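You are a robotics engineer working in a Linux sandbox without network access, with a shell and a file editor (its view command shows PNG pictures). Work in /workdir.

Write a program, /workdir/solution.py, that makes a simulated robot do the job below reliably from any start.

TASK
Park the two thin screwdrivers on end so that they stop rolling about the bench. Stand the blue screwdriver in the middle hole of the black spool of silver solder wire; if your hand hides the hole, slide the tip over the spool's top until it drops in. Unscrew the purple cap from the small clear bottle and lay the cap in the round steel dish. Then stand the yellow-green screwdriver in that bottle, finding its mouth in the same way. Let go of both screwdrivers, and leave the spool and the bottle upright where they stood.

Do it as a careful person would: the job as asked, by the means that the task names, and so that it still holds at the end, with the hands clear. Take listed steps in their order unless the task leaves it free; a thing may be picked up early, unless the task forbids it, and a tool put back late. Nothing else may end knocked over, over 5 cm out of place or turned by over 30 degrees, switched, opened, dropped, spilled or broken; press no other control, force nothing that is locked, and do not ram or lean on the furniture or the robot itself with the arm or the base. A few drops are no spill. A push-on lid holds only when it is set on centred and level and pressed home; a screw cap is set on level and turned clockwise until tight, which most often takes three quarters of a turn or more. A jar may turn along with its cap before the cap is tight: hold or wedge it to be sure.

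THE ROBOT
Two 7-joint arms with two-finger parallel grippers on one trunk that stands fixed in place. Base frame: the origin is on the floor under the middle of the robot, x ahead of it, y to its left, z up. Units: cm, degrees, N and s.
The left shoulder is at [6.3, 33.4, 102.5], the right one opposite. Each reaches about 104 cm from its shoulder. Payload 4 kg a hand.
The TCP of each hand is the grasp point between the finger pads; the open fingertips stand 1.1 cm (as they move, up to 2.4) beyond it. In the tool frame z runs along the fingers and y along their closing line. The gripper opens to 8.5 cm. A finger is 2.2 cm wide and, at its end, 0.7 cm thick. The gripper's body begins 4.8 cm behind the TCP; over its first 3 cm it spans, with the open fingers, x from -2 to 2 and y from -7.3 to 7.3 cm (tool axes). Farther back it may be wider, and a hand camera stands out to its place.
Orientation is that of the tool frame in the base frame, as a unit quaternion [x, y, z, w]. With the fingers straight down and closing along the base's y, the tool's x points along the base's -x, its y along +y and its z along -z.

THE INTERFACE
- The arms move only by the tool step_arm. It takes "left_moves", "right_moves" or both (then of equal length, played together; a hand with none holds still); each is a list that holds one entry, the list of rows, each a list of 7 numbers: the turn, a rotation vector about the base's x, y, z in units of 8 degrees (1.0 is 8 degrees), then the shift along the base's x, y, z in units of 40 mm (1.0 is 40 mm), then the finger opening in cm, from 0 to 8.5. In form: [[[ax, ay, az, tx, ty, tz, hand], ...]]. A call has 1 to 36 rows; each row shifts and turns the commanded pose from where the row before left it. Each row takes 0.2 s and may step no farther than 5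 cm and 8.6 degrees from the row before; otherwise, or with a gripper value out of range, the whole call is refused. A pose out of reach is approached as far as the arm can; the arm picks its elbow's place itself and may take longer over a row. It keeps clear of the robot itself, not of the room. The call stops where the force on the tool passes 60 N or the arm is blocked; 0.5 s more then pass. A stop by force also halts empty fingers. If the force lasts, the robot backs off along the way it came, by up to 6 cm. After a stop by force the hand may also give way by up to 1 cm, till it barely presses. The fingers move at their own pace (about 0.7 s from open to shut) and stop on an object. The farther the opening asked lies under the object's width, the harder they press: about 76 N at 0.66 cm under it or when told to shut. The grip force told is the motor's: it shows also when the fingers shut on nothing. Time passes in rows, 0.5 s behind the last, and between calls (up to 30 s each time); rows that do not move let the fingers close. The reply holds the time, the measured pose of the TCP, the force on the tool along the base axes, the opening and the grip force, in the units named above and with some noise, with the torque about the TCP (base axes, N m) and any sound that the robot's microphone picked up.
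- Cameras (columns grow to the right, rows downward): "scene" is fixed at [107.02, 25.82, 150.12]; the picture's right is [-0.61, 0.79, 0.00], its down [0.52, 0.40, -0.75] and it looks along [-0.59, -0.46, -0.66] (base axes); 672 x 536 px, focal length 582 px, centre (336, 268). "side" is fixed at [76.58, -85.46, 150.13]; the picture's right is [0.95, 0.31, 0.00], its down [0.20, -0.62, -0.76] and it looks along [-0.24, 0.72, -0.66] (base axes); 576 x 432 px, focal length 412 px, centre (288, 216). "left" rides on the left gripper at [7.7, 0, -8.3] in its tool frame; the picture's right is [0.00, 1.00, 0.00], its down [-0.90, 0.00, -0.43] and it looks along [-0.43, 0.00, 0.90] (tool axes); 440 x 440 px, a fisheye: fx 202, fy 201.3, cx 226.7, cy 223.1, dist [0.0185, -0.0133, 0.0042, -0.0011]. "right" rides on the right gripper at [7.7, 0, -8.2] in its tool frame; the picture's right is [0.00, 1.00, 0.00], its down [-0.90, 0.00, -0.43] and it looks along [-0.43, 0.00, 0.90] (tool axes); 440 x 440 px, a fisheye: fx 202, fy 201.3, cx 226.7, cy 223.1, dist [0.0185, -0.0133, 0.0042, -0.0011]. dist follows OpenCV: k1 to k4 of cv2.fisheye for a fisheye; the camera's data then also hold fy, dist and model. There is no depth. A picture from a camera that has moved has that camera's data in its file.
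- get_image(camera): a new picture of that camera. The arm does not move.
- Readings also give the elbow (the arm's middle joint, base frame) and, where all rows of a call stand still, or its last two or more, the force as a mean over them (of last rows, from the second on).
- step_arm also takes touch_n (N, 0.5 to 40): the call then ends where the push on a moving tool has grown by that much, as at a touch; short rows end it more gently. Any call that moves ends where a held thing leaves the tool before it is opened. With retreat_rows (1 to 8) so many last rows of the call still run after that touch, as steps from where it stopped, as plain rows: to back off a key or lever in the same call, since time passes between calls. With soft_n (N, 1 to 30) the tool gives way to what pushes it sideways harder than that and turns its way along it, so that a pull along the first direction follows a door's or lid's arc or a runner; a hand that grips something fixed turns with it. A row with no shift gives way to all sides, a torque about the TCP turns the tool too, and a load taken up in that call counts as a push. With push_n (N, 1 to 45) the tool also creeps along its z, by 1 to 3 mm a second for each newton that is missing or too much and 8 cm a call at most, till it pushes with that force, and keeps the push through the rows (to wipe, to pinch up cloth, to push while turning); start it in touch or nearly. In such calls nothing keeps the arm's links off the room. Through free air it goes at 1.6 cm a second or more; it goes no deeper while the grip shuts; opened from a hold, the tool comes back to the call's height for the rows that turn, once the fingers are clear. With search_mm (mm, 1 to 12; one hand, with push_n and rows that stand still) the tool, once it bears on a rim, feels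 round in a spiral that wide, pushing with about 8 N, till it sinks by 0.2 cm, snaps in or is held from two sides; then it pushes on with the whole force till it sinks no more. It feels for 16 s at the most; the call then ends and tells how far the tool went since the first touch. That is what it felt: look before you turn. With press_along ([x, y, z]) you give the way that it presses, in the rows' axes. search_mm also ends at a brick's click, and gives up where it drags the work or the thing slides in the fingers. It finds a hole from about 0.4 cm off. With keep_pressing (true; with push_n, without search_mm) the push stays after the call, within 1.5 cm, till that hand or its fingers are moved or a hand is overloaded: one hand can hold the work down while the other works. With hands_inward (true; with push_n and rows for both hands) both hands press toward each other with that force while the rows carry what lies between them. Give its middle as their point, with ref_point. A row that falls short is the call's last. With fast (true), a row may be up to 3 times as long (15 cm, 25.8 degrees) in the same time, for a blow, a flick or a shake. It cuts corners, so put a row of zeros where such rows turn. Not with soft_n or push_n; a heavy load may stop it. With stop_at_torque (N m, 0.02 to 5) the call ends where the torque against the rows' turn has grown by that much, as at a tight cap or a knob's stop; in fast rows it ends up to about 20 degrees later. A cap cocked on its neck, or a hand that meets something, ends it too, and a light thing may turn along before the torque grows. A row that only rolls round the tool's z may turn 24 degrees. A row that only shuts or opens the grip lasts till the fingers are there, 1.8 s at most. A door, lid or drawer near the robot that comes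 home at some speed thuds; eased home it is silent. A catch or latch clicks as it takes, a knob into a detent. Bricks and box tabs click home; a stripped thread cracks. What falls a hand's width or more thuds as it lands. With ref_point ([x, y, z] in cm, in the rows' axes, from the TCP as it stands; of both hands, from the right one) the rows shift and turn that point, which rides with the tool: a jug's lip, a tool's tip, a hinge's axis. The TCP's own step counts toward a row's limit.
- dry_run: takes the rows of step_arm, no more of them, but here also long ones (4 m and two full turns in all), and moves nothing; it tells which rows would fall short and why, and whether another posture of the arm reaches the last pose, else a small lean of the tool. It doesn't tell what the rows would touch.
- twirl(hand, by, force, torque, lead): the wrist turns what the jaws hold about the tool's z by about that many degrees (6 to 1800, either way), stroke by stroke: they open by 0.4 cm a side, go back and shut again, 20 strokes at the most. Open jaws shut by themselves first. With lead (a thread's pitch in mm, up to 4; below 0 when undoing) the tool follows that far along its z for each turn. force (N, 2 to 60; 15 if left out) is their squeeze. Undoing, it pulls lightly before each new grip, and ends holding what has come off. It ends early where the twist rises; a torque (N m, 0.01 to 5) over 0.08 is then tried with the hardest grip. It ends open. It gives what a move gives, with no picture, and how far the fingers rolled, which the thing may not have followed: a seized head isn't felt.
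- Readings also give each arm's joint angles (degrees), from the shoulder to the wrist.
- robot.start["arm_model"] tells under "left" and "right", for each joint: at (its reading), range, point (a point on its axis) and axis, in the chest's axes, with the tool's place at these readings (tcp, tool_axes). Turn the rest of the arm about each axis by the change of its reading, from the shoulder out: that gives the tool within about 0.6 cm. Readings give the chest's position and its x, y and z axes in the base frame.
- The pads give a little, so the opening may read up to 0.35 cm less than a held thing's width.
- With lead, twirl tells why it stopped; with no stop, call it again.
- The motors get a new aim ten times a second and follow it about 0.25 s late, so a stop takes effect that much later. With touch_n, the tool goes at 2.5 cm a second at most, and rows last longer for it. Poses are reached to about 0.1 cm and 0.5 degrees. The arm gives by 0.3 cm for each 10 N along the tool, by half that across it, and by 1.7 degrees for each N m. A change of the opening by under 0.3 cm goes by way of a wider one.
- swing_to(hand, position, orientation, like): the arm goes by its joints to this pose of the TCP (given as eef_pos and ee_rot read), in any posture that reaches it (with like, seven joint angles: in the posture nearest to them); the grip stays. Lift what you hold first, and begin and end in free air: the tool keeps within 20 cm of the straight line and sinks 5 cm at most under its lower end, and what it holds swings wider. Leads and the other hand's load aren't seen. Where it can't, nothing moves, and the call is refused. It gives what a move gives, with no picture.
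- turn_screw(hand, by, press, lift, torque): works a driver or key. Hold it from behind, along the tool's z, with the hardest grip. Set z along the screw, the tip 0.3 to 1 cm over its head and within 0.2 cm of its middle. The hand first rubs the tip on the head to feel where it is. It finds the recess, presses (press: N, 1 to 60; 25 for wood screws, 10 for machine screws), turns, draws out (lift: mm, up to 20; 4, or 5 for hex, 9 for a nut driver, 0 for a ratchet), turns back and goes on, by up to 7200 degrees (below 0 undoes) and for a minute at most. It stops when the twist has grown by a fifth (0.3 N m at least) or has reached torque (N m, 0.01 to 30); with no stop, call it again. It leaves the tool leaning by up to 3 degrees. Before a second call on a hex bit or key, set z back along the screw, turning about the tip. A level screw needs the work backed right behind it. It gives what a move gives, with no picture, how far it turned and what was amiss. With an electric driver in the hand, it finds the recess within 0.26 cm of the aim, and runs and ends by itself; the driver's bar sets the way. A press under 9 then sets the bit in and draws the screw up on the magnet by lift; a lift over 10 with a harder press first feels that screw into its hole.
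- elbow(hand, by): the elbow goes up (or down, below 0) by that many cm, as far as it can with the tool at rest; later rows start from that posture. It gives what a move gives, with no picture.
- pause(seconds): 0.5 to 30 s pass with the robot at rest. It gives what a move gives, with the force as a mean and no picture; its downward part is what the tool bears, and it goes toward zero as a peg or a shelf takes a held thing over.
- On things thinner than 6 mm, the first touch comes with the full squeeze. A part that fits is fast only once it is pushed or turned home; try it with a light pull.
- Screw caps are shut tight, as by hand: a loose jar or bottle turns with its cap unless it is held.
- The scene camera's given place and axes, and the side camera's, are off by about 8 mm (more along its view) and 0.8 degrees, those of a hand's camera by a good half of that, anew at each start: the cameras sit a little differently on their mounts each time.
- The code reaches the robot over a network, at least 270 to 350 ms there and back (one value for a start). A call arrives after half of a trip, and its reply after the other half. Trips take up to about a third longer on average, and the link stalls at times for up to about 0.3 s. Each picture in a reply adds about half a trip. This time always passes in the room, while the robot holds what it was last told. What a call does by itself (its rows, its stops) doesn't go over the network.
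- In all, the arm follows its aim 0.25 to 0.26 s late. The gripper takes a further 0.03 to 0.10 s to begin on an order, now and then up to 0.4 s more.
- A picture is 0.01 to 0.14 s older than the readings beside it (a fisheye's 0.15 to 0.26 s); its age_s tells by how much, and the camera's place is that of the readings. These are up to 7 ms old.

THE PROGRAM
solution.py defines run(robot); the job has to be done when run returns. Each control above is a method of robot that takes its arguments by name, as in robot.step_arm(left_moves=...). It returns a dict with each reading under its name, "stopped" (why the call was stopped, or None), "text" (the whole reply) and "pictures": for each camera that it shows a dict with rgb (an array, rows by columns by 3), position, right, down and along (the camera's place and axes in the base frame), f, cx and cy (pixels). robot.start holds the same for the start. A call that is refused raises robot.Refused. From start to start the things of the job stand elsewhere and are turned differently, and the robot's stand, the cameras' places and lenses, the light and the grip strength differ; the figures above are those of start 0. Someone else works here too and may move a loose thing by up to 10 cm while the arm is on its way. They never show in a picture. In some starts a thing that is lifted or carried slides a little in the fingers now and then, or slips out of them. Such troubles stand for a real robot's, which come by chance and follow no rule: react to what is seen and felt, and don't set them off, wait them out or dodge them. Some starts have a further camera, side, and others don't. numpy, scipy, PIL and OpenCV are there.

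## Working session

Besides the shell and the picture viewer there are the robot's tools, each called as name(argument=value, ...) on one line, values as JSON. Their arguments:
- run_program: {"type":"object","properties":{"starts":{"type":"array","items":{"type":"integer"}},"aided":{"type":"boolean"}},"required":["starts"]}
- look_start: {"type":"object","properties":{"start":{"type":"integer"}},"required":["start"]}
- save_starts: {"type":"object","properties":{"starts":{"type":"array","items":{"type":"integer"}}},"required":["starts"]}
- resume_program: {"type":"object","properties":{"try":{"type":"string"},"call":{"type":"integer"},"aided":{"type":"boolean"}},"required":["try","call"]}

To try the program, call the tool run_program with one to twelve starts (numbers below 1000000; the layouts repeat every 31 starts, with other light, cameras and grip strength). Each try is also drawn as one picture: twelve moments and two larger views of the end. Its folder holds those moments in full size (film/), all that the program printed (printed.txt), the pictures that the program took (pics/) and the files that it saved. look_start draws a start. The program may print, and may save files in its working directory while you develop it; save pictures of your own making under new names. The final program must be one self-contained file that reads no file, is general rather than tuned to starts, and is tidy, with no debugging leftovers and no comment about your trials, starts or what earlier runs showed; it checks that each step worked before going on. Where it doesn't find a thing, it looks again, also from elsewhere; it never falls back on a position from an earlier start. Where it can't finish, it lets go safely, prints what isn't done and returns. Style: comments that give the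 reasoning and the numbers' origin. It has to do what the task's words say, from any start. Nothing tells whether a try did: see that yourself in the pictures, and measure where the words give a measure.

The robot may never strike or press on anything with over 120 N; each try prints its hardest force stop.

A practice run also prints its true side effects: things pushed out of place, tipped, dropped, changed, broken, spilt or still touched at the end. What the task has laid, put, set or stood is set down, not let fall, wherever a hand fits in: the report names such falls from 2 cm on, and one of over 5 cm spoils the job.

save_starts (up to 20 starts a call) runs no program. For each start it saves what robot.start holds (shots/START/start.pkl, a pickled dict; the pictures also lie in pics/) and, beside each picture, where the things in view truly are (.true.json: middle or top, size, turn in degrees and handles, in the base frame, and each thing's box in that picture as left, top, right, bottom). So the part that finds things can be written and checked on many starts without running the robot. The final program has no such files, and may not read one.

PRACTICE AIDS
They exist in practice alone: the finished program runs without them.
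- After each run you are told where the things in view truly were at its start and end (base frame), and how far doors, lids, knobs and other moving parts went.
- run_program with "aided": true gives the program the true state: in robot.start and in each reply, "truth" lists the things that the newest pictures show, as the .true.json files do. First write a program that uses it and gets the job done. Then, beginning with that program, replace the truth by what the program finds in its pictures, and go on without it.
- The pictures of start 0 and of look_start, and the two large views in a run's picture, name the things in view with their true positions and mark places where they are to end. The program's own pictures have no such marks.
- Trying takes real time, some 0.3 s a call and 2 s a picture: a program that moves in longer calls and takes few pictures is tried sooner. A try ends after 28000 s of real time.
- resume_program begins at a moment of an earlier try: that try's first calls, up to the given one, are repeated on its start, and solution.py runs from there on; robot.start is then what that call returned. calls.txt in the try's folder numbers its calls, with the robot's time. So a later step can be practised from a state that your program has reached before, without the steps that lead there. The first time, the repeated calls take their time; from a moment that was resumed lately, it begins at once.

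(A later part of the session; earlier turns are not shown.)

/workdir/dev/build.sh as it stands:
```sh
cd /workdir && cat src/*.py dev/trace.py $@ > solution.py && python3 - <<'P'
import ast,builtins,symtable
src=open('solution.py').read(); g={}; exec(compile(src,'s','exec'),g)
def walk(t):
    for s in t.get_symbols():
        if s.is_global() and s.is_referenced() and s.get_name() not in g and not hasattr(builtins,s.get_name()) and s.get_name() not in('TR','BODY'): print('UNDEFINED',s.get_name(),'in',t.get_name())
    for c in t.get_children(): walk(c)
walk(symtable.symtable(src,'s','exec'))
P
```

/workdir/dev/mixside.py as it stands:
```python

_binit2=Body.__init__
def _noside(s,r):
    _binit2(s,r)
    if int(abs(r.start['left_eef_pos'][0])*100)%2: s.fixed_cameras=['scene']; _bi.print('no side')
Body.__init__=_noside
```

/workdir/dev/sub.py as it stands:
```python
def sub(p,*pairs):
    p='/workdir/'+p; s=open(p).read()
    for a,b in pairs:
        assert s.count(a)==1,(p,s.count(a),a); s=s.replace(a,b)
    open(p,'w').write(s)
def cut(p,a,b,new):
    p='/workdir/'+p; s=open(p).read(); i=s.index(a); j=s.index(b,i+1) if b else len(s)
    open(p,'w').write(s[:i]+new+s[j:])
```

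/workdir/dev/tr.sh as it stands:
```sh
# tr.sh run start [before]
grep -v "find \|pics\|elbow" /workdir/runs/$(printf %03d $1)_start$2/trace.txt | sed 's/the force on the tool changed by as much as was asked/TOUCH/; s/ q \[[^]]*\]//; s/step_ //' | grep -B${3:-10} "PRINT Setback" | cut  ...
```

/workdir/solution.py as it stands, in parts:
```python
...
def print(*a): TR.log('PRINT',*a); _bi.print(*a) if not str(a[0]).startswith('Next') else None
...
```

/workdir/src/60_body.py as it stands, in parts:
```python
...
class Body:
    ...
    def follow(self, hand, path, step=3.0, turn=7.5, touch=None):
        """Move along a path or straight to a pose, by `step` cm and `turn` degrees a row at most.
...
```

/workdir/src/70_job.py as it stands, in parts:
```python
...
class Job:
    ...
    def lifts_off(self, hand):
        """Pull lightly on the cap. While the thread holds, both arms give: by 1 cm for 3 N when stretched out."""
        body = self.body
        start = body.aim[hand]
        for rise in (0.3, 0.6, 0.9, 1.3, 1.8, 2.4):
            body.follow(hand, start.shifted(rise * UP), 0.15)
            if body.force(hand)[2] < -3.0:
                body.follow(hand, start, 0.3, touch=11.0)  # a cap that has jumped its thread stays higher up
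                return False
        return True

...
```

```bash
cd /workdir && python3 - <<'E'
exec(open('/workdir/dev/sub.py').read())
sub('src/70_job.py',
("""                body.follow(hand, start, 0.3, touch=11.0)  # a cap that has jumped its thread stays higher up
""","""                # Going back changes the force by up to 8 N; if by more, the cap has jumped a turn and stays up.
                body.follow(hand, start, 0.3, touch=11.0)
"""))
E
sh dev/build.sh dev/mixside.py; grep -h "TOUCH" runs/028_*/trace.txt | grep " 11.0 " | cut -c1-150; grep -H BIGF runs/028_*/trace.txt | sed 's/ q \[[^]]*\]//' | cut -c1-170 | head -20; sh dev/tr.sh 28 172 3 | cut -c1-170;  sh dev/tr.sh 28 174 5 | cut -c1-170
```

```text
[80]   r 9  t 142.0 [72.82, -5.34, 89.33] F [-1.0, -1.0, -0.1] g 0.96  
[81]     TRUTH blue screwdriver [73.1, -4.7, 83.4] -> [67.7, 19.8, 78.5] 122.0 135
[81]   r 9  t 144.5 [69.97, 6.54, 92.01] F [-1.0, 0.6, -1.8] g 0.0  stopped in row 9 (right hand): the held thing left the tool; the commanded pose is now the measured on
[82] PRINT Setback: the right hand has lost what it held.
--
[115] >> take_stance 
[116]     TRUTH blue screwdriver [67.8, 19.9, 80.1] -> [68.9, 19.6, 78.5] -150.0 90
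[116]   l 7  t 199.3 [70.76, 21.74, 92.7] F [0.1, 0.1, -2.3] g 0.0  stopped in row 7 (left hand): the held thing left the tool; the commanded pose is now the measured one
[117] PRINT Setback: the left hand has lost what it held.
--
[274]   r 8  t 447.6 [67.26, -18.63, 92.75] F [-0.4, -0.4, 0.5] g 3.5  
[275]     TRUTH lid [67.2, -18.6, 91.0] -> [69.2, -34.9, 78.9] -9.0 180
[275]   r 8  t 451.1 [73.82, -32.46, 91.41] F [-0.3, 0.5, -0.1] g 0.01  heard: thud | stopped in row 8 (right hand): the held thing left the tool; the commanded pose is n
[276] PRINT Setback: the right hand has lost what it held.
--
[371] >> take_stance 
[372]     TRUTH green screwdriver [74.1, -25.0, 87.4] -> [63.0, -14.4, 78.4] -124.0 180
[372]   r 8  t 599.3 [65.86, -14.25, 99.96] F [-0.8, -0.7, 0.3] g 0.0  
[372] PRINT Setback: the right hand has lost what it held.
[83] >> insert 
[83] >> take_stance 
[84]   l 7  t 146.3 [69.1, 26.68, 90.33] F [0.4, 0.4, -1.8] g 0.99  
[85]     TRUTH blue screwdriver [71.3, 29.0, 87.1] -> [74.3, 20.7, 78.5] -54.0 90
[85]   l 7  t 148.7 [69.4, 20.34, 91.4] F [0.5, 0.0, 0.0] g 0.0  stopped in row 7 (left hand): the held thing left the tool; the commanded pose is now the measured one
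[86] PRINT Setback: the left hand has lost what it held.
--
[335]   l 2  t 508.5 [70.29, -1.78, 80.62] F [-0.9, 0.6, 0.2] g 3.16  
[336]   l 1  t 509.9 [70.27, -1.77, 80.66] F [-0.08, -0.09, 0.53] g 1.35  
[337]   l 1  t 511.1 [70.3, -1.76, 80.62] F [0.55, -0.2, 1.15] g 0.0  
[338]   l 1  t 512.6 [70.3, -1.76, 80.59] F [-0.01, 0.28, 0.6] g 3.22  
[339]   l 6  t 514.6 [70.31, -1.79, 85.65] F [0.2, 0.4, 0.3] g 3.22  
[339] PRINT Setback: the fingers missed the yellow-green screwdriver.
--
[412]   l 2  t 613.6 [70.15, -0.71, 80.73] F [0.4, 0.8, 0.0] g 3.17  
[413]   l 1  t 614.8 [70.15, -0.67, 80.71] F [-0.22, -0.14, -0.41] g 1.38  
[414]   l 1  t 616.3 [70.15, -0.68, 80.71] F [0.16, 0.1, -0.05] g 0.8  
[415]     TRUTH green screwdriver [68.7, -6.1, 78.4] -> [68.5, -5.9, 78.4] -16.0 45
[415]   l 5  t 618.1 [70.15, -0.68, 83.73] F [0.4, 0.2, -0.2] g 0.0  
[415] PRINT Setback: the left hand has lost what it held.
```

run_program(starts=[193,194,195,196,197,198,199,200,201,202,203,204], aided=true)

```text
start 193: the program ran to its end; ended at 521 s after 321 calls; force stops 0; side effects: none; picture: runs/029_start193/film.png
truly, at the start (base frame, cm): blue screwdriver middle [73.4, 6.6, 78.5], turned 47.0 degrees; solder spool middle [67.8, 28.9, 79.4], turned -71.0 degrees; small clear bottle middle [55.8, -7.4, 83.6], turned -30.0 degrees; steel parts dish middle [68.0, -31.4, 80.1], turned 91.0 degrees; green screwdriver middle [72.7, -4.6, 78.4], turned -38.0 degrees; lid middle [55.8, -7.4, 88.6], turned -29.0 degrees
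truly, at the end (base frame, cm): blue screwdriver middle [68.5, 30.3, 83.1], turned -48.0 degrees; solder spool middle [67.8, 28.9, 79.4], turned -71.0 degrees; small clear bottle middle [55.9, -7.5, 83.6], turned -28.0 degrees; steel parts dish middle [68.0, -31.4, 80.1], turned 91.0 degrees; green screwdriver middle [55.8, -7.9, 85.1], turned -169.0 degrees; lid middle [68.3, -31.3, 79.3], turned -58.0 degrees; usb plug middle [84.6, 56.6, 110.0], turned 108.0 degrees; earbud middle [86.7, 55.4, 112.1], turned 130.0 degrees; thick usb cable middle [84.9, 56.0, 121.7]; earbud middle [87.6, 55.3, 120.3], turned 127.0 degrees; earphone cable middle [86.9, 55.5, 122.1]; usb plug middle [86.0, 57.1, 121.7], turned 139.0 degrees; charging cable middle [88.6, 20.7, 78.2]; neckband pod middle [88.0, 61.5, 105.9], turned 141.0 degrees; usb plug middle [92.7, 58.4, 106.6], turned 129.0 degrees
truly, parts that move: charger switch turns from -9 (shut) to 9 (open) degrees: -9 at the start, -9 to -9 on the way, -9 at the end
no side
Done: both screwdrivers stand and the cap lies in the dish.
calls 321 pics 86 cpu 29

start 194: the program ran to its end; ended at 512 s after 348 calls; force stops 0; side effects: none; picture: runs/029_start194/film.png
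truly, at the start (base frame, cm): blue screwdriver middle [54.2, -3.9, 78.5], turned -2.0 degrees; solder spool middle [58.4, 7.5, 79.4], turned 170.0 degrees; small clear bottle middle [72.4, -28.5, 83.6], turned 41.0 degrees; steel parts dish middle [72.7, -56.6, 80.1], turned 149.0 degrees; green screwdriver middle [57.8, -26.3, 78.4], turned 54.0 degrees; lid middle [72.4, -28.5, 88.6], turned 41.0 degrees
truly, at the end (base frame, cm): blue screwdriver middle [58.7, 9.1, 83.1], turned -31.0 degrees; solder spool middle [58.4, 7.5, 79.4], turned 170.0 degrees; small clear bottle middle [72.3, -28.6, 83.6], turned 41.0 degrees; steel parts dish middle [72.7, -56.6, 80.1], turned 149.0 degrees; green screwdriver middle [72.2, -28.1, 85.1], turned -125.0 degrees; usb plug middle [84.6, 56.5, 110.0], turned 108.0 degrees; lid middle [72.8, -56.8, 79.3], turned 8.0 degrees; charging cable middle [88.6, 20.6, 78.2]; neckband pod middle [88.0, 61.5, 105.9], turned 141.0 degrees; usb plug middle [92.7, 58.4, 106.6], turned 129.0 degrees
truly, parts that move: charger switch turns from -9 (shut) to 9 (open) degrees: -9 at the start, -9 to -9 on the way, -9 at the end; top bench drawer unit drawer slides from 0 (shut) to 273 (open) mm: 0 at the start, 0 to 0 on the way, 0 at the end
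Setback: the left hand has lost what it held.
Done: both screwdrivers stand and the cap lies in the dish.
calls 348 pics 108 cpu 34

start 195: the program ran to its end; ended at 593 s after 374 calls; force stops 0; side effects: none; picture: runs/029_start195/film.png
truly, at the start (base frame, cm): blue screwdriver middle [72.4, 21.1, 78.5], turned 61.0 degrees; solder spool middle [77.0, 12.6, 79.4], turned 145.0 degrees; small clear bottle middle [63.0, -29.7, 83.6], turned -177.0 degrees; steel parts dish middle [77.3, -37.0, 80.1], turned -136.0 degrees; green screwdriver middle [76.4, -10.0, 78.4], turned -55.0 degrees; lid middle [63.0, -29.7, 88.6], turned -177.0 degrees; usb plug middle [89.6, 61.5, 110.0], turned 108.0 degrees
truly, at the end (base frame, cm): blue screwdriver middle [77.2, 14.1, 83.2], turned -54.0 degrees; solder spool middle [77.0, 12.6, 79.4], turned 145.0 degrees; small clear bottle middle [62.8, -29.8, 83.6], turned -177.0 degrees; steel parts dish middle [77.3, -37.0, 80.1], turned -136.0 degrees; green screwdriver middle [62.7, -29.4, 85.1], turned -100.0 degrees; lid middle [77.4, -37.0, 79.3], turned 98.0 degrees; usb plug middle [89.6, 61.5, 110.0], turned 108.0 degrees; charging cable middle [93.6, 25.6, 78.2]; earbud middle [91.7, 60.3, 112.1], turned 130.0 degrees
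truly, parts that move: charger switch turns from -9 (shut) to 9 (open) degrees: -9 at the start, -9 to -9 on the way, -9 at the end
Setback: the blue screwdriver has moved.
Done: both screwdrivers stand and the cap lies in the dish.
calls 374 pics 124 cpu 44

start 196: the program ran to its end; ended at 483 s after 311 calls; force stops 0; side effects: none; picture: runs/029_start196/film.png
truly, at the start (base frame, cm): blue screwdriver middle [65.5, 11.1, 78.5], turned 28.0 degrees; solder spool middle [80.0, 5.9, 79.4], turned 168.0 degrees; small clear bottle middle [66.5, -21.6, 83.6], turned 45.0 degrees; steel parts dish middle [69.2, -35.9, 80.1], turned -91.0 degrees; green screwdriver middle [77.7, -8.7, 78.4], turned 117.0 degrees; lid middle [66.5, -21.6, 88.6], turned 45.0 degrees
truly, at the end (base frame, cm): blue screwdriver middle [81.2, 6.8, 83.1], turned -91.0 degrees; solder spool middle [80.0, 5.9, 79.4], turned 168.0 degrees; small clear bottle middle [66.4, -21.7, 83.6], turned 44.0 degrees; steel parts dish middle [69.2, -35.9, 80.1], turned -91.0 degrees; green screwdriver middle [65.9, -21.6, 85.1], turned -120.0 degrees; lid middle [69.1, -35.6, 79.3], turned 28.0 degrees; charging cable middle [93.6, 25.6, 78.2]
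truly, parts that move: charger switch turns from -9 (shut) to 9 (open) degrees: -9 at the start, -9 to -9 on the way, -9 at the end
Done: both screwdrivers stand and the cap lies in the dish.
calls 311 pics 96 cpu 32

start 197: the program ran to its end; ended at 509 s after 318 calls; force stops 0; side effects: none; picture: runs/029_start197/film.png
truly, at the start (base frame, cm): blue screwdriver middle [63.1, -16.0, 78.5], turned 76.0 degrees; solder spool middle [62.6, 13.9, 79.4], turned -10.0 degrees; small clear bottle middle [61.8, -38.8, 83.6], turned 24.0 degrees; steel parts dish middle [76.0, -54.7, 80.1], turned -93.0 degrees; green screwdriver middle [75.3, -25.5, 78.4], turned -100.0 degrees; lid middle [61.8, -38.8, 88.6], turned 24.0 degrees
truly, at the end (base frame, cm): blue screwdriver middle [62.0, 12.5, 83.2], turned -169.0 degrees; solder spool middle [62.6, 13.9, 79.4], turned -10.0 degrees; small clear bottle middle [61.9, -38.9, 83.6], turned 23.0 degrees; steel parts dish middle [76.0, -54.7, 80.1], turned -93.0 degrees; green screwdriver middle [61.7, -39.3, 85.1], turned -28.0 degrees; lid middle [76.1, -54.5, 79.3], turned -97.0 degrees; charging cable middle [88.6, 25.6, 78.2]
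truly, parts that move: top bench drawer unit drawer slides from 0 (shut) to 273 (open) mm: 0 at the start, 0 to 0 on the way, 0 at the end; charger switch turns from -9 (shut) to 9 (open) degrees: -9 at the start, -9 to -9 on the way, -9 at the end; heater knob turns from 0 (shut) to 120 (open) degrees: 0 at the start, 0 to 0 on the way, 0 at the end
no side
Setback: the yellow-green screwdriver has moved.
Done: both screwdrivers stand and the cap lies in the dish.
calls 318 pics 86 cpu 28

start 198: the program ran to its end; ended at 512 s after 309 calls; force stops 0; side effects: none; picture: runs/029_start198/film.png
truly, at the start (base frame, cm): blue screwdriver middle [69.1, 18.9, 78.5], turned -44.0 degrees; solder spool middle [80.2, 7.2, 79.4], turned 36.0 degrees; small clear bottle middle [59.7, -39.5, 83.6], turned 107.0 degrees; steel parts dish middle [74.2, -44.4, 80.1], turned -25.0 degrees; green screwdriver middle [76.6, -26.4, 78.4], turned 27.0 degrees; lid middle [59.7, -39.5, 88.6], turned 107.0 degrees
truly, at the end (base frame, cm): blue screwdriver middle [81.4, 8.1, 83.1], turned -44.0 degrees; solder spool middle [80.2, 7.2, 79.4], turned 36.0 degrees; small clear bottle middle [59.6, -39.5, 83.6], turned 106.0 degrees; steel parts dish middle [74.2, -44.4, 80.1], turned -25.0 degrees; green screwdriver middle [59.5, -39.9, 85.1], turned -30.0 degrees; lid middle [74.2, -44.5, 79.3], turned 46.0 degrees
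truly, parts that move: charger switch turns from -9 (shut) to 9 (open) degrees: -9 at the start, -9 to -9 on the way, -9 at the end; top bench drawer unit drawer slides from 0 (shut) to 273 (open) mm: 0 at the start, 0 to 0 on the way, 0 at the end
no side
Setback: the blue screwdriver has moved.
Done: both screwdrivers stand and the cap lies in the dish.
calls 309 pics 83 cpu 31

start 199: the program ran to its end; ended at 539 s after 355 calls; force stops 0; side effects: none; picture: runs/029_start199/film.png
truly, at the start (base frame, cm): blue screwdriver middle [63.8, 2.1, 78.5], turned 110.0 degrees; solder spool middle [74.1, 1.0, 79.4], turned -75.0 degrees; small clear bottle middle [77.4, -19.2, 83.6], turned 12.0 degrees; steel parts dish middle [77.1, -37.2, 80.1], turned -150.0 degrees; green screwdriver middle [66.5, -18.7, 78.4], turned -170.0 degrees; lid middle [77.4, -19.2, 88.6], turned 12.0 degrees
truly, at the end (base frame, cm): blue screwdriver middle [75.4, 1.7, 83.2], turned -159.0 degrees; solder spool middle [74.1, 1.0, 79.4], turned -75.0 degrees; small clear bottle middle [77.2, -19.3, 83.6], turned 10.0 degrees; steel parts dish middle [77.1, -37.2, 80.1], turned -150.0 degrees; green screwdriver middle [77.0, -18.9, 85.1], turned -130.0 degrees; lid middle [77.1, -37.0, 79.3], turned -92.0 degrees; charging cable middle [93.6, 25.6, 78.2]
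truly, parts that move: charger switch turns from -9 (shut) to 9 (open) degrees: -9 at the start, -9 to -9 on the way, -9 at the end
no side
Done: both screwdrivers stand and the cap lies in the dish.
calls 355 pics 74 cpu 22

start 200: the program ran to its end; ended at 469 s after 286 calls; force stops 0; side effects: none; picture: runs/029_start200/film.png
truly, at the start (base frame, cm): blue screwdriver middle [55.7, -21.2, 78.5], turned -126.0 degrees; solder spool middle [64.2, 21.1, 79.4], turned -102.0 degrees; small clear bottle middle [74.2, -30.0, 83.6], turned 97.0 degrees; steel parts dish middle [71.3, -46.1, 80.1], turned -68.0 degrees; green screwdriver middle [66.6, -5.1, 78.4], turned 45.0 degrees
truly, at the end (base frame, cm): blue screwdriver middle [65.6, 20.5, 83.2], turned -123.0 degrees; solder spool middle [64.2, 21.1, 79.4], turned -102.0 degrees; small clear bottle middle [74.2, -30.0, 83.6], turned 97.0 degrees; steel parts dish middle [71.3, -46.1, 80.1], turned -68.0 degrees; green screwdriver middle [74.0, -30.4, 85.1], turned -30.0 degrees; lid middle [71.6, -46.1, 79.3], turned 82.0 degrees; charging cable middle [88.6, 30.6, 78.2]; usb plug middle [84.6, 66.5, 110.0], turned 108.0 degrees
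truly, parts that move: charger switch turns from -9 (shut) to 9 (open) degrees: -9 at the start, -9 to -9 on the way, -9 at the end; heater knob turns from 0 (shut) to 120 (open) degrees: 0 at the start, 0 to 0 on the way, 0 at the end
no side
Done: both screwdrivers stand and the cap lies in the dish.
calls 286 pics 74 cpu 25

start 201: the program ran to its end; ended at 554 s after 376 calls; force stops 0; side effects: none; picture: runs/029_start201/film.png
truly, at the start (base frame, cm): blue screwdriver middle [73.0, -5.8, 78.5], turned 64.0 degrees; solder spool middle [59.9, 5.2, 79.4], turned 151.0 degrees; small clear bottle middle [55.2, -23.3, 83.6], turned 23.0 degrees; steel parts dish middle [69.9, -39.8, 80.1], turned -75.0 degrees; green screwdriver middle [63.2, -19.7, 78.4], turned 156.0 degrees; lid middle [55.2, -23.3, 88.6], turned 23.0 degrees
truly, at the end (base frame, cm): blue screwdriver middle [58.6, 6.0, 83.1], turned 30.0 degrees; solder spool middle [59.9, 5.2, 79.4], turned 150.0 degrees; small clear bottle middle [55.0, -23.3, 83.6], turned 23.0 degrees; steel parts dish middle [69.9, -39.8, 80.1], turned -75.0 degrees; green screwdriver middle [54.8, -23.2, 85.1], turned -130.0 degrees; lid middle [70.0, -39.7, 79.3], turned 8.0 degrees; usb plug middle [84.6, 61.6, 110.0], turned 108.0 degrees; charging cable middle [88.6, 25.7, 78.2]; earbud middle [86.7, 60.4, 112.1], turned 130.0 degrees; thick usb cable middle [84.9, 61.0, 121.7]
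truly, parts that move: charger switch turns from -9 (shut) to 9 (open) degrees: -9 at the start, -9 to -9 on the way, -9 at the end
Setback: the blue screwdriver has moved.
Done: both screwdrivers stand and the cap lies in the dish.
calls 376 pics 124 cpu 41

start 202: the program ran to its end; ended at 509 s after 323 calls; force stops 0; side effects: none; picture: runs/029_start202/film.png
truly, at the start (base frame, cm): blue screwdriver middle [66.6, 8.5, 78.5], turned 58.0 degrees; solder spool middle [60.1, 18.1, 79.4], turned -144.0 degrees; small clear bottle middle [59.8, -22.5, 83.6], turned 48.0 degrees; steel parts dish middle [63.9, -39.7, 80.1], turned -89.0 degrees; green screwdriver middle [80.7, -12.2, 78.4], turned -24.0 degrees; lid middle [59.8, -22.5, 88.6], turned 48.0 degrees
truly, at the end (base frame, cm): blue screwdriver middle [60.3, 19.6, 83.1], turned -49.0 degrees; solder spool middle [60.1, 18.1, 79.4], turned -144.0 degrees; small clear bottle middle [59.8, -22.4, 83.6], turned 52.0 degrees; steel parts dish middle [63.9, -39.7, 80.1], turned -89.0 degrees; green screwdriver middle [59.4, -22.3, 85.1], turned -100.0 degrees; lid middle [63.9, -39.3, 79.3], turned 34.0 degrees; charging cable middle [93.6, 25.6, 78.2]
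truly, parts that move: charger switch turns from -9 (shut) to 9 (open) degrees: -9 at the start, -9 to -9 on the way, -9 at the end
no side
Done: both screwdrivers stand and the cap lies in the dish.
calls 323 pics 86 cpu 28

start 203: the program ran to its end; ended at 526 s after 335 calls; force stops 0; side effects: none; picture: runs/029_start203/film.png
truly, at the start (base frame, cm): blue screwdriver middle [79.0, -20.9, 78.5], turned 46.0 degrees; solder spool middle [67.9, 9.8, 79.4], turned 5.0 degrees; small clear bottle middle [60.7, -4.9, 83.6], turned -131.0 degrees; steel parts dish middle [79.4, -44.0, 80.1], turned 18.0 degrees; green screwdriver middle [68.1, -15.8, 78.4], turned 159.0 degrees; lid middle [60.7, -4.9, 88.6], turned -131.0 degrees
truly, at the end (base frame, cm): blue screwdriver middle [67.8, 11.3, 83.1], turned 46.0 degrees; solder spool middle [67.9, 9.8, 79.4], turned 5.0 degrees; small clear bottle middle [60.7, -4.9, 83.6], turned -131.0 degrees; steel parts dish middle [79.4, -44.0, 80.1], turned 18.0 degrees; green screwdriver middle [60.3, -4.6, 85.1], turned -129.0 degrees; lid middle [79.2, -44.0, 79.3], turned -71.0 degrees; charging cable middle [93.6, 25.6, 78.2]
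truly, parts that move: charger switch turns from -9 (shut) to 9 (open) degrees: -9 at the start, -9 to -9 on the way, -9 at the end; heater knob turns from 0 (shut) to 120 (open) degrees: 0 at the start, 0 to 0 on the way, 0 at the end; top bench drawer unit drawer slides from 0 (shut) to 273 (open) mm: 0 at the start, 0 to 0 on the way, 0 at the end
Setback: the blue screwdriver has moved.
Done: both screwdrivers stand and the cap lies in the dish.
calls 335 pics 108 cpu 39

start 204: the program ran to its end; ended at 468 s after 313 calls; force stops 0; side effects: none; picture: runs/029_start204/film.png
truly, at the start (base frame, cm): blue screwdriver middle [64.8, -22.6, 78.5], turned 75.0 degrees; solder spool middle [67.7, 28.3, 79.4], turned 61.0 degrees; small clear bottle middle [59.1, -9.8, 83.6], turned -122.0 degrees; steel parts dish middle [65.2, -43.9, 80.1], turned 160.0 degrees; green screwdriver middle [57.3, 9.8, 78.4], turned 167.0 degrees; lid middle [59.1, -9.8, 88.6], turned -122.0 degrees
truly, at the end (base frame, cm): blue screwdriver middle [67.1, 29.7, 83.2], turned 12.0 degrees; solder spool middle [67.7, 28.3, 79.4], turned 61.0 degrees; small clear bottle middle [59.0, -9.8, 83.6], turned -122.0 degrees; steel parts dish middle [65.2, -43.9, 80.1], turned 160.0 degrees; green screwdriver middle [58.7, -9.6, 85.1], turned -110.0 degrees; lid middle [65.1, -44.0, 79.3], turned -151.0 degrees; usb plug middle [84.6, 61.5, 110.0], turned 108.0 degrees; charging cable middle [88.6, 25.6, 78.2]; earbud middle [86.7, 60.3, 112.1], turned 130.0 degrees
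truly, parts that move: charger switch turns from -9 (shut) to 9 (open) degrees: -9 at the start, -9 to -9 on the way, -9 at the end
Done: both screwdrivers stand and the cap lies in the dish.
calls 313 pics 96 cpu 31
```

```bash
cd /workdir && cat src/*.py > solution.py && python3 - <<'E'
import re,ast
s=open('solution.py').read(); L=s.split('\n')
print(len(L),'long',[i+1 for i,l in enumerate(L) if len(l)>120],'trailing',[i+1 for i,l in enumerate(L) if l!=l.rstrip()])
for i,l in enumerate(L):
    if l.startswith(('# ----','def ','class ')):
        j=i-1
        while L[j].startswith('#') : j-=1
        n=0
        while L[j]=='' : n+=1; j-=1
        if n!=2 and not L[j].startswith('# ---'): print(i+1,n,l[:50])
print([m for m in re.findall(r'(?i).*(?:truth|open\(|import |trial run|start 0|earlier|debug|pickle|practice).*',s)])
t=ast.parse(s)
names=[n.id for n in ast.walk(t) if isinstance(n,ast.Name) and isinstance(n.ctx,ast.Load)]+[n.attr for n in ast.walk(t) if isinstance(n,ast.Attribute)]
defs=[n.name for n in ast.walk(t) if isinstance(n,(ast.FunctionDef,ast.ClassDef))]+[n.id for n in ast.walk(t) if isinstance(n,ast.Name) and isinstance(n.ctx,ast.Store)]
print('unused',sorted(set(defs)-set(names)))
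E
grep -n "^# ----" solution.py | awk '{print length($0), $0}'; python3 -m pyflakes solution.py; python3 -m pycodestyle --max-line-length=120 solution.py | head
```

```text
2316 long [] trailing []
625 3 # ------------------------------------------------
941 1 # ------------------------------------------------
['import itertools', 'from collections import Counter, namedtuple', 'import cv2', 'import numpy as np', 'from scipy.optimize import least_squares', 'from scipy.spatial.transform import Rotation']
unused ['_', '__init__', 'run']
102 43:# ---------------------------------------------------------------------------------------- geometry
103 118:# -------------------------------------------------------------------------------------- the things
104 144:# ------------------------------------------------------------------------------- the arms and hands
103 406:# ----------------------------------------------------------------------------------------- cameras
103 625:# ---------------------------------------------------------------------------------- finding things
103 941:# ---------------------------------------------------------------------------------------- planning
104 1429:# -------------------------------------------------------------------------------- moving the robot
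105 1623:# ----------------------------------------------------------------------- keeping track of the bench
104 1855:# ----------------------------------------------------------------------------------------- the job
python3.13: No module named pyflakes
python3.13: No module named pycodestyle
```

```bash
cd /workdir && python3 - <<'E'
import glob,re
for k,f in enumerate(sorted(glob.glob('src/*.py'))):
    s=open(f).read().strip('\n')+'\n'
    s=re.sub(r'(?m)^# -{10,} (.*)$',lambda m:'# '+'-'*(101-len(m[1]))+' '+m[1],s)
    open(f,'w').write(('\n\n' if k else '')+s)
E
cat src/*.py > solution.py; cp solution.py backup/v030.py; python3 -c "
import ast
a=ast.dump(ast.parse(open('solution.py').read())); b=ast.dump(ast.parse(open('backup/v028.py').read())); print(a==b)"; grep -n -B3 "^# ----" solution.py | cut -c1-110 | head -50; wc solution.py; md5sum solution.py
```

```text
True
40-MISHAPS = (Setback, ArithmeticError, LookupError, ValueError, cv2.error)
41-
42-
43:# --------------------------------------------------------------------------------------------- geometry
--
115-    return float(np.degrees(np.arccos(np.clip(unit(a) @ unit(b), -1.0, 1.0))))
116-
117-
118:# ------------------------------------------------------------------------------------------- the things
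--
141-Rod = namedtuple("Rod", "butt axis")  # a screwdriver's pose; the axis points at its tip
142-
143-
144:# ----------------------------------------------------------------------------------- the arms and hands
--
403-        return np.minimum((self.distance(centres) - radii).min(-1), floor.min(-1))
404-
405-
406:# ---------------------------------------------------------------------------------------------- cameras
--
621-    return float(x[-1]), float(np.median(norm(disagreement(x))))
622-
623-
624:# --------------------------------------------------------------------------------------- finding things
--
938-        return lambda points: self._lookup(chart, points) > 0
939-
940-
941:# --------------------------------------------------------------------------------------------- planning
--
1426-    return [path for _, path in sorted(paths, key=lambda entry: entry[0])]
1427-
1428-
1429:# ------------------------------------------------------------------------------------- moving the robot
--
1620-                for x, y, azimuth, lean, spin in ((58, -20, -55, 40, 0), (56, -8, 0, 0, -150), (58, 0, 50
1621-
1622-
1623:# --------------------------------------------------------------------------- keeping track of the bench
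--
1852-    return place + {"spool": SPOOL_HEIGHT, "bottle": COLLAR_HEIGHT, "dish": DISH_HEIGHT, "cap": CAP_HEIGH
1853-
1854-
1855:# ---------------------------------------------------------------------------------------------- the job
  2315  14485 117020 solution.py
67e29a9dca320f454d9b853771dd1ec9  solution.py
```

run_program(starts=[20,21,22,23,24,25,26,27,28,29,30], aided=false)

```text
start 20: the program ran to its end; ended at 534 s after 354 calls; force stops 0; side effects: none; picture: runs/030_start20/film.png
truly, at the start (base frame, cm): blue screwdriver middle [66.0, -23.4, 78.5], turned -25.0 degrees; solder spool middle [74.4, 10.2, 79.4], turned 171.0 degrees; small clear bottle middle [77.7, -37.0, 83.6], turned -102.0 degrees; steel parts dish middle [80.6, -52.8, 80.1], turned -39.0 degrees; green screwdriver middle [84.7, -32.9, 78.4], turned 8.0 degrees
truly, at the end (base frame, cm): blue screwdriver middle [74.7, 11.7, 83.1], turned 12.0 degrees; solder spool middle [74.4, 10.1, 79.4], turned 171.0 degrees; small clear bottle middle [77.7, -37.1, 83.6], turned -103.0 degrees; steel parts dish middle [80.6, -52.8, 80.1], turned -39.0 degrees; green screwdriver middle [77.3, -37.4, 85.1], turned -49.0 degrees; lid middle [79.6, -52.9, 79.3], turned 167.0 degrees
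truly, parts that move: charger switch turns from -9 (shut) to 9 (open) degrees: -9 at the start, -9 to -9 on the way, -9 at the end; top bench drawer unit drawer slides from 0 (shut) to 273 (open) mm: 0 at the start, 0 to 0 on the way, 0 at the end
Next: stand the blue screwdriver in the spool.
Next: unscrew the cap.
Next: stand the yellow-green screwdriver in the bottle.
Next: stand the yellow-green screwdriver in the bottle.
Done: both screwdrivers stand and the cap lies in the dish.

start 21: the program ran to its end; ended at 688 s after 472 calls; force stops 0; side effects: none; picture: runs/030_start21/film.png
truly, at the start (base frame, cm): blue screwdriver middle [59.4, 0.1, 78.5], turned -28.0 degrees; solder spool middle [81.6, 18.5, 79.4], turned 73.0 degrees; small clear bottle middle [77.7, -12.4, 83.6], turned -149.0 degrees; steel parts dish middle [73.7, -43.5, 80.1], turned -79.0 degrees; green screwdriver middle [61.7, -12.5, 78.4], turned -72.0 degrees
truly, at the end (base frame, cm): blue screwdriver middle [82.4, 17.2, 83.1], turned 38.0 degrees; solder spool middle [81.6, 18.5, 79.4], turned 73.0 degrees; small clear bottle middle [77.5, -12.5, 83.6], turned -151.0 degrees; steel parts dish middle [73.7, -43.5, 80.1], turned -79.0 degrees; green screwdriver middle [77.9, -12.5, 85.1], turned -86.0 degrees; lid middle [73.4, -43.6, 79.3], turned 118.0 degrees
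truly, parts that move: charger switch turns from -9 (shut) to 9 (open) degrees: -9 at the start, -9 to -9 on the way, -9 at the end
Next: stand the blue screwdriver in the spool.
Setback: the left hand has lost what it held.
Next: stand the blue screwdriver in the spool.
Setback: the left hand has lost what it held.
Next: stand the blue screwdriver in the spool.
Next: unscrew the cap.
Next: stand the yellow-green screwdriver in the bottle.
Setback: the right hand has lost what it held.
Next: stand the yellow-green screwdriver in the bottle.
Setback: the right hand has lost what it held.
Next: stand the yellow-green screwdriver in the bottle.
Done: both screwdrivers stand and the cap lies in the dish.

start 22: the program ran to its end; ended at 548 s after 364 calls; force stops 0; side effects: none; picture: runs/030_start22/film.png
truly, at the start (base frame, cm): blue screwdriver middle [78.9, -19.4, 78.5], turned 41.0 degrees; solder spool middle [71.0, 9.2, 79.4], turned -43.0 degrees; small clear bottle middle [69.3, -37.2, 83.6], turned 0.0 degrees; steel parts dish middle [72.3, -52.7, 80.1], turned -145.0 degrees; green screwdriver middle [66.9, -25.0, 78.4], turned -43.0 degrees
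truly, at the end (base frame, cm): blue screwdriver middle [72.1, 8.1, 83.1], turned -8.0 degrees; solder spool middle [71.0, 9.2, 79.4], turned -43.0 degrees; small clear bottle middle [69.3, -37.2, 83.6], turned -1.0 degrees; steel parts dish middle [72.3, -52.7, 80.1], turned -145.0 degrees; green screwdriver middle [69.2, -37.6, 85.1], turned -40.0 degrees; lid middle [72.3, -52.9, 79.3], turned -16.0 degrees; charging cable middle [93.6, 25.6, 78.2]
truly, parts that move: charger switch turns from -9 (shut) to 9 (open) degrees: -9 at the start, -9 to -9 on the way, -9 at the end; top bench drawer unit drawer slides from 0 (shut) to 273 (open) mm: 0 at the start, 0 to 0 on the way, 0 at the end
Next: stand the blue screwdriver in the spool.
Next: unscrew the cap.
Next: stand the yellow-green screwdriver in the bottle.
Setback: the yellow-green screwdriver has moved.
Next: stand the yellow-green screwdriver in the bottle.
Setback: the yellow-green screwdriver has moved.
Next: stand the yellow-green screwdriver in the bottle.
Done: both screwdrivers stand and the cap lies in the dish.

start 23: the program ran to its end; ended at 547 s after 353 calls; force stops 0; side effects: none; picture: runs/030_start23/film.png
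truly, at the start (base frame, cm): blue screwdriver middle [66.2, -2.0, 78.5], turned -174.0 degrees; solder spool middle [71.6, 10.0, 79.4], turned -135.0 degrees; small clear bottle middle [59.6, -28.2, 83.6], turned 109.0 degrees; steel parts dish middle [65.0, -52.0, 80.1], turned 146.0 degrees; green screwdriver middle [69.2, -25.1, 78.4], turned -4.0 degrees; lid middle [59.6, -28.2, 88.6], turned 109.0 degrees
truly, at the end (base frame, cm): blue screwdriver middle [73.2, 10.0, 83.1], turned -113.0 degrees; solder spool middle [71.6, 10.0, 79.4], turned -135.0 degrees; small clear bottle middle [59.4, -28.2, 83.6], turned 108.0 degrees; steel parts dish middle [65.0, -52.0, 80.1], turned 146.0 degrees; green screwdriver middle [59.5, -27.9, 85.1], turned -17.0 degrees; lid middle [65.2, -52.2, 79.3], turned 86.0 degrees; usb plug middle [89.6, 56.5, 110.0], turned 108.0 degrees; earbud middle [91.7, 55.3, 112.1], turned 130.0 degrees; thick usb cable middle [89.9, 55.9, 121.7]
truly, parts that move: top bench drawer unit drawer slides from 0 (shut) to 273 (open) mm: 0 at the start, 0 to 0 on the way, 0 at the end; charger switch turns from -9 (shut) to 9 (open) degrees: -9 at the start, -9 to -9 on the way, -9 at the end
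Next: stand the blue screwdriver in the spool.
Setback: the yellow-green screwdriver has moved.
Next: stand the blue screwdriver in the spool.
Next: unscrew the cap.
Next: stand the yellow-green screwdriver in the bottle.
Done: both screwdrivers stand and the cap lies in the dish.

start 24: the program ran to its end; ended at 576 s after 367 calls; force stops 0; side effects: none; picture: runs/030_start24/film.png
truly, at the start (base frame, cm): blue screwdriver middle [70.7, -16.3, 78.5], turned -58.0 degrees; solder spool middle [80.5, 29.3, 79.4], turned 20.0 degrees; small clear bottle middle [77.4, -2.4, 83.6], turned -111.0 degrees; steel parts dish middle [77.1, -39.6, 80.1], turned 37.0 degrees; green screwdriver middle [86.9, -10.9, 78.4], turned -144.0 degrees; lid middle [77.4, -2.4, 88.6], turned -111.0 degrees
truly, at the end (base frame, cm): blue screwdriver middle [81.7, 28.5, 83.2], turned -30.0 degrees; solder spool middle [80.5, 29.3, 79.4], turned 20.0 degrees; small clear bottle middle [77.3, -2.4, 83.6], turned -111.0 degrees; steel parts dish middle [77.1, -39.6, 80.1], turned 37.0 degrees; green screwdriver middle [77.0, -2.2, 85.1], turned -129.0 degrees; lid middle [77.5, -39.7, 79.3], turned 153.0 degrees; usb plug middle [94.6, 56.5, 110.0], turned 108.0 degrees
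truly, parts that move: charger switch turns from -9 (shut) to 9 (open) degrees: -9 at the start, -9 to -9 on the way, -9 at the end
Next: stand the blue screwdriver in the spool.
Next: unscrew the cap.
Next: stand the yellow-green screwdriver in the bottle.
Next: stand the yellow-green screwdriver in the bottle.
Done: both screwdrivers stand and the cap lies in the dish.

start 25: the program ran to its end; ended at 953 s after 635 calls; force stops 0; side effects: none; picture: runs/030_start25/film.png
truly, at the start (base frame, cm): blue screwdriver middle [77.3, 20.4, 78.5], turned 30.0 degrees; solder spool middle [87.0, 18.1, 79.4], turned -15.0 degrees; small clear bottle middle [75.9, -21.5, 83.6], turned -119.0 degrees; steel parts dish middle [75.4, -43.7, 80.1], turned 66.0 degrees; green screwdriver middle [75.8, -3.3, 78.4], turned 69.0 degrees; lid middle [75.9, -21.5, 88.6], turned -119.0 degrees
truly, at the end (base frame, cm): blue screwdriver middle [87.1, 19.6, 83.2], turned -36.0 degrees; solder spool middle [87.0, 18.1, 79.4], turned -15.0 degrees; small clear bottle middle [75.9, -21.6, 83.6], turned -119.0 degrees; steel parts dish middle [75.4, -43.7, 80.1], turned 66.0 degrees; green screwdriver middle [75.5, -21.5, 85.1], turned -90.0 degrees; lid middle [75.5, -43.6, 79.3], turned 168.0 degrees
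truly, parts that move: charger switch turns from -9 (shut) to 9 (open) degrees: -9 at the start, -9 to -9 on the way, -9 at the end
Next: stand the blue screwdriver in the spool.
Next: unscrew the cap.
Next: stand the yellow-green screwdriver in the bottle.
Setback: the right hand has lost what it held.
Next: stand the yellow-green screwdriver in the bottle.
Setback: the fingers missed the yellow-green screwdriver.
Next: stand the yellow-green screwdriver in the bottle.
Setback: the left hand has lost what it held.
Next: stand the yellow-green screwdriver in the bottle.
Setback: the right hand has lost what it held.
Next: stand the yellow-green screwdriver in the bottle.
Setback: the right hand has lost what it held.
Next: stand the yellow-green screwdriver in the bottle.
Next: stand the yellow-green screwdriver in the bottle.
Setback: the left hand has lost what it held.
Next: stand the yellow-green screwdriver in the bottle.
Next: stand the yellow-green screwdriver in the bottle.
Done: both screwdrivers stand and the cap lies in the dish.

start 26: the program ran to its end; ended at 562 s after 360 calls; force stops 0; side effects: none; picture: runs/030_start26/film.png
truly, at the start (base frame, cm): blue screwdriver middle [57.4, -25.3, 78.5], turned -168.0 degrees; solder spool middle [82.6, 8.8, 79.4], turned 25.0 degrees; small clear bottle middle [78.2, -20.8, 83.6], turned 55.0 degrees; steel parts dish middle [76.7, -35.4, 80.1], turned 62.0 degrees; green screwdriver middle [76.0, -6.0, 78.4], turned -39.0 degrees; lid middle [78.2, -20.8, 88.6], turned 55.0 degrees
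truly, at the end (base frame, cm): blue screwdriver middle [83.3, 10.1, 83.1], turned -97.0 degrees; solder spool middle [82.6, 8.8, 79.4], turned 25.0 degrees; small clear bottle middle [78.2, -21.0, 83.6], turned 55.0 degrees; steel parts dish middle [76.7, -35.4, 80.1], turned 62.0 degrees; green screwdriver middle [77.7, -21.0, 85.1], turned -89.0 degrees; lid middle [76.8, -35.5, 79.3], turned -41.0 degrees; usb plug middle [89.6, 61.5, 110.0], turned 108.0 degrees; charging cable middle [93.6, 25.6, 78.2]; earbud middle [91.7, 60.3, 112.1], turned 130.0 degrees
truly, parts that move: top bench drawer unit drawer slides from 0 (shut) to 273 (open) mm: 0 at the start, 0 to 0 on the way, 0 at the end; charger switch turns from -9 (shut) to 9 (open) degrees: -9 at the start, -9 to -9 on the way, -9 at the end
Next: stand the blue screwdriver in the spool.
Next: unscrew the cap.
Next: stand the yellow-green screwdriver in the bottle.
Next: stand the yellow-green screwdriver in the bottle.
Done: both screwdrivers stand and the cap lies in the dish.

start 27: the program ran to its end; ended at 466 s after 301 calls; force stops 0; side effects: none; picture: runs/030_start27/film.png
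truly, at the start (base frame, cm): blue screwdriver middle [70.9, 23.8, 78.5], turned 51.0 degrees; solder spool middle [59.5, 31.4, 79.4], turned 141.0 degrees; small clear bottle middle [64.4, -0.3, 83.6], turned -103.0 degrees; steel parts dish middle [63.1, -39.0, 80.1], turned 62.0 degrees; green screwdriver middle [63.5, -14.7, 78.4], turned 100.0 degrees; lid middle [64.4, -0.3, 88.6], turned -103.0 degrees
truly, at the end (base frame, cm): blue screwdriver middle [60.4, 32.9, 83.1], turned -21.0 degrees; solder spool middle [59.6, 31.6, 79.4], turned 140.0 degrees; small clear bottle middle [64.5, -0.3, 83.6], turned -103.0 degrees; steel parts dish middle [63.1, -39.0, 80.1], turned 62.0 degrees; green screwdriver middle [64.8, 0.1, 85.1], turned -170.0 degrees; lid middle [63.4, -39.0, 79.3], turned -131.0 degrees; charging cable middle [88.6, 30.6, 78.2]; usb plug middle [84.6, 66.5, 110.0], turned 108.0 degrees
truly, parts that move: charger switch turns from -9 (shut) to 9 (open) degrees: -9 at the start, -9 to -9 on the way, -9 at the end; top bench drawer unit drawer slides from 0 (shut) to 273 (open) mm: 0 at the start, 0 to 0 on the way, 0 at the end
Next: stand the blue screwdriver in the spool.
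Next: unscrew the cap.
Next: stand the yellow-green screwdriver in the bottle.
Done: both screwdrivers stand and the cap lies in the dish.

start 28: the program ran to its end; ended at 685 s after 440 calls; force stops 0; side effects: none; picture: runs/030_start28/film.png
truly, at the start (base frame, cm): blue screwdriver middle [72.9, 25.5, 78.5], turned -174.0 degrees; solder spool middle [85.7, 17.1, 79.4], turned -160.0 degrees; small clear bottle middle [87.2, -25.3, 83.6], turned -109.0 degrees; steel parts dish middle [78.6, -42.1, 80.1], turned 31.0 degrees; green screwdriver middle [69.0, 8.4, 78.4], turned -91.0 degrees
truly, at the end (base frame, cm): blue screwdriver middle [87.2, 16.8, 83.2], turned -144.0 degrees; solder spool middle [85.7, 17.1, 79.4], turned -160.0 degrees; small clear bottle middle [87.2, -25.3, 83.6], turned -108.0 degrees; steel parts dish middle [78.6, -42.1, 80.1], turned 31.0 degrees; green screwdriver middle [86.8, -25.1, 85.1], turned -65.0 degrees; lid middle [78.7, -42.0, 79.3], turned -156.0 degrees
truly, parts that move: charger switch turns from -9 (shut) to 9 (open) degrees: -9 at the start, -9 to -9 on the way, -9 at the end; top bench drawer unit drawer slides from 0 (shut) to 273 (open) mm: 0 at the start, 0 to 0 on the way, 0 at the end
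Next: stand the blue screwdriver in the spool.
Setback: the fingers missed the blue screwdriver.
Next: stand the blue screwdriver in the spool.
Next: unscrew the cap.
Next: stand the yellow-green screwdriver in the bottle.
Next: stand the yellow-green screwdriver in the bottle.
Done: both screwdrivers stand and the cap lies in the dish.

start 29: the program ran to its end; ended at 552 s after 354 calls; force stops 0; side effects: none; picture: runs/030_start29/film.png
truly, at the start (base frame, cm): blue screwdriver middle [66.3, -16.4, 78.5], turned 32.0 degrees; solder spool middle [78.9, 19.2, 79.4], turned 20.0 degrees; small clear bottle middle [75.1, -4.5, 83.6], turned 10.0 degrees; steel parts dish middle [78.5, -42.7, 80.1], turned 107.0 degrees; green screwdriver middle [71.7, -25.5, 78.4], turned 89.0 degrees; lid middle [75.1, -4.5, 88.6], turned 10.0 degrees
truly, at the end (base frame, cm): blue screwdriver middle [80.2, 20.0, 83.1], turned -51.0 degrees; solder spool middle [78.9, 19.2, 79.4], turned 20.0 degrees; small clear bottle middle [75.0, -4.6, 83.6], turned 12.0 degrees; steel parts dish middle [78.5, -42.7, 80.1], turned 107.0 degrees; green screwdriver middle [74.6, -4.9, 85.1], turned -30.0 degrees; lid middle [78.5, -42.6, 79.3], turned -99.0 degrees; usb plug middle [89.6, 56.5, 110.0], turned 108.0 degrees; earbud middle [91.7, 55.3, 112.1], turned 130.0 degrees; thick usb cable middle [89.9, 55.9, 121.7]
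truly, parts that move: charger switch turns from -9 (shut) to 9 (open) degrees: -9 at the start, -9 to -9 on the way, -9 at the end
Next: stand the blue screwdriver in the spool.
Next: unscrew the cap.
Next: stand the yellow-green screwdriver in the bottle.
Done: both screwdrivers stand and the cap lies in the dish.

start 30: the program ran to its end; ended at 1089 s after 676 calls; force stops 0; side effects: green driver on the floor; picture: runs/030_start30/film.png
truly, at the start (base frame, cm): blue screwdriver middle [52.5, 18.3, 78.5], turned -170.0 degrees; solder spool middle [64.1, 34.3, 79.4], turned -7.0 degrees; small clear bottle middle [59.2, -23.2, 83.6], turned -47.0 degrees; steel parts dish middle [59.6, -36.7, 80.1], turned -170.0 degrees; green screwdriver middle [61.7, 8.1, 78.4], turned 2.0 degrees; lid middle [59.2, -23.2, 88.6], turned -47.0 degrees
truly, at the end (base frame, cm): blue screwdriver middle [65.7, 34.2, 83.1], turned -78.0 degrees; solder spool middle [64.1, 34.3, 79.4], turned -7.0 degrees; small clear bottle middle [59.0, -23.2, 83.6], turned -46.0 degrees; steel parts dish middle [59.6, -36.7, 80.1], turned -170.0 degrees; lid middle [59.8, -36.8, 79.3], turned -62.0 degrees; charging cable middle [88.6, 30.6, 78.2]; usb plug middle [84.6, 66.5, 110.0], turned 108.0 degrees
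truly, parts that move: charger switch turns from -9 (shut) to 9 (open) degrees: -9 at the start, -9 to -9 on the way, -9 at the end
Next: stand the blue screwdriver in the spool.
Next: unscrew the cap.
Next: stand the yellow-green screwdriver in the bottle.
Setback: the yellow-green screwdriver has moved.
Next: stand the yellow-green screwdriver in the bottle.
Setback: the left hand has lost what it held.
Next: stand the yellow-green screwdriver in the bottle.
Setback: the left hand has lost what it held.
Setback: the yellow-green screwdriver is nowhere to be seen.
Setback: the yellow-green screwdriver is nowhere to be seen.
Setback: the yellow-green screwdriver is nowhere to be seen.
Setback: the yellow-green screwdriver is nowhere to be seen.
Not done: stand the yellow-green screwdriver in the bottle.
```

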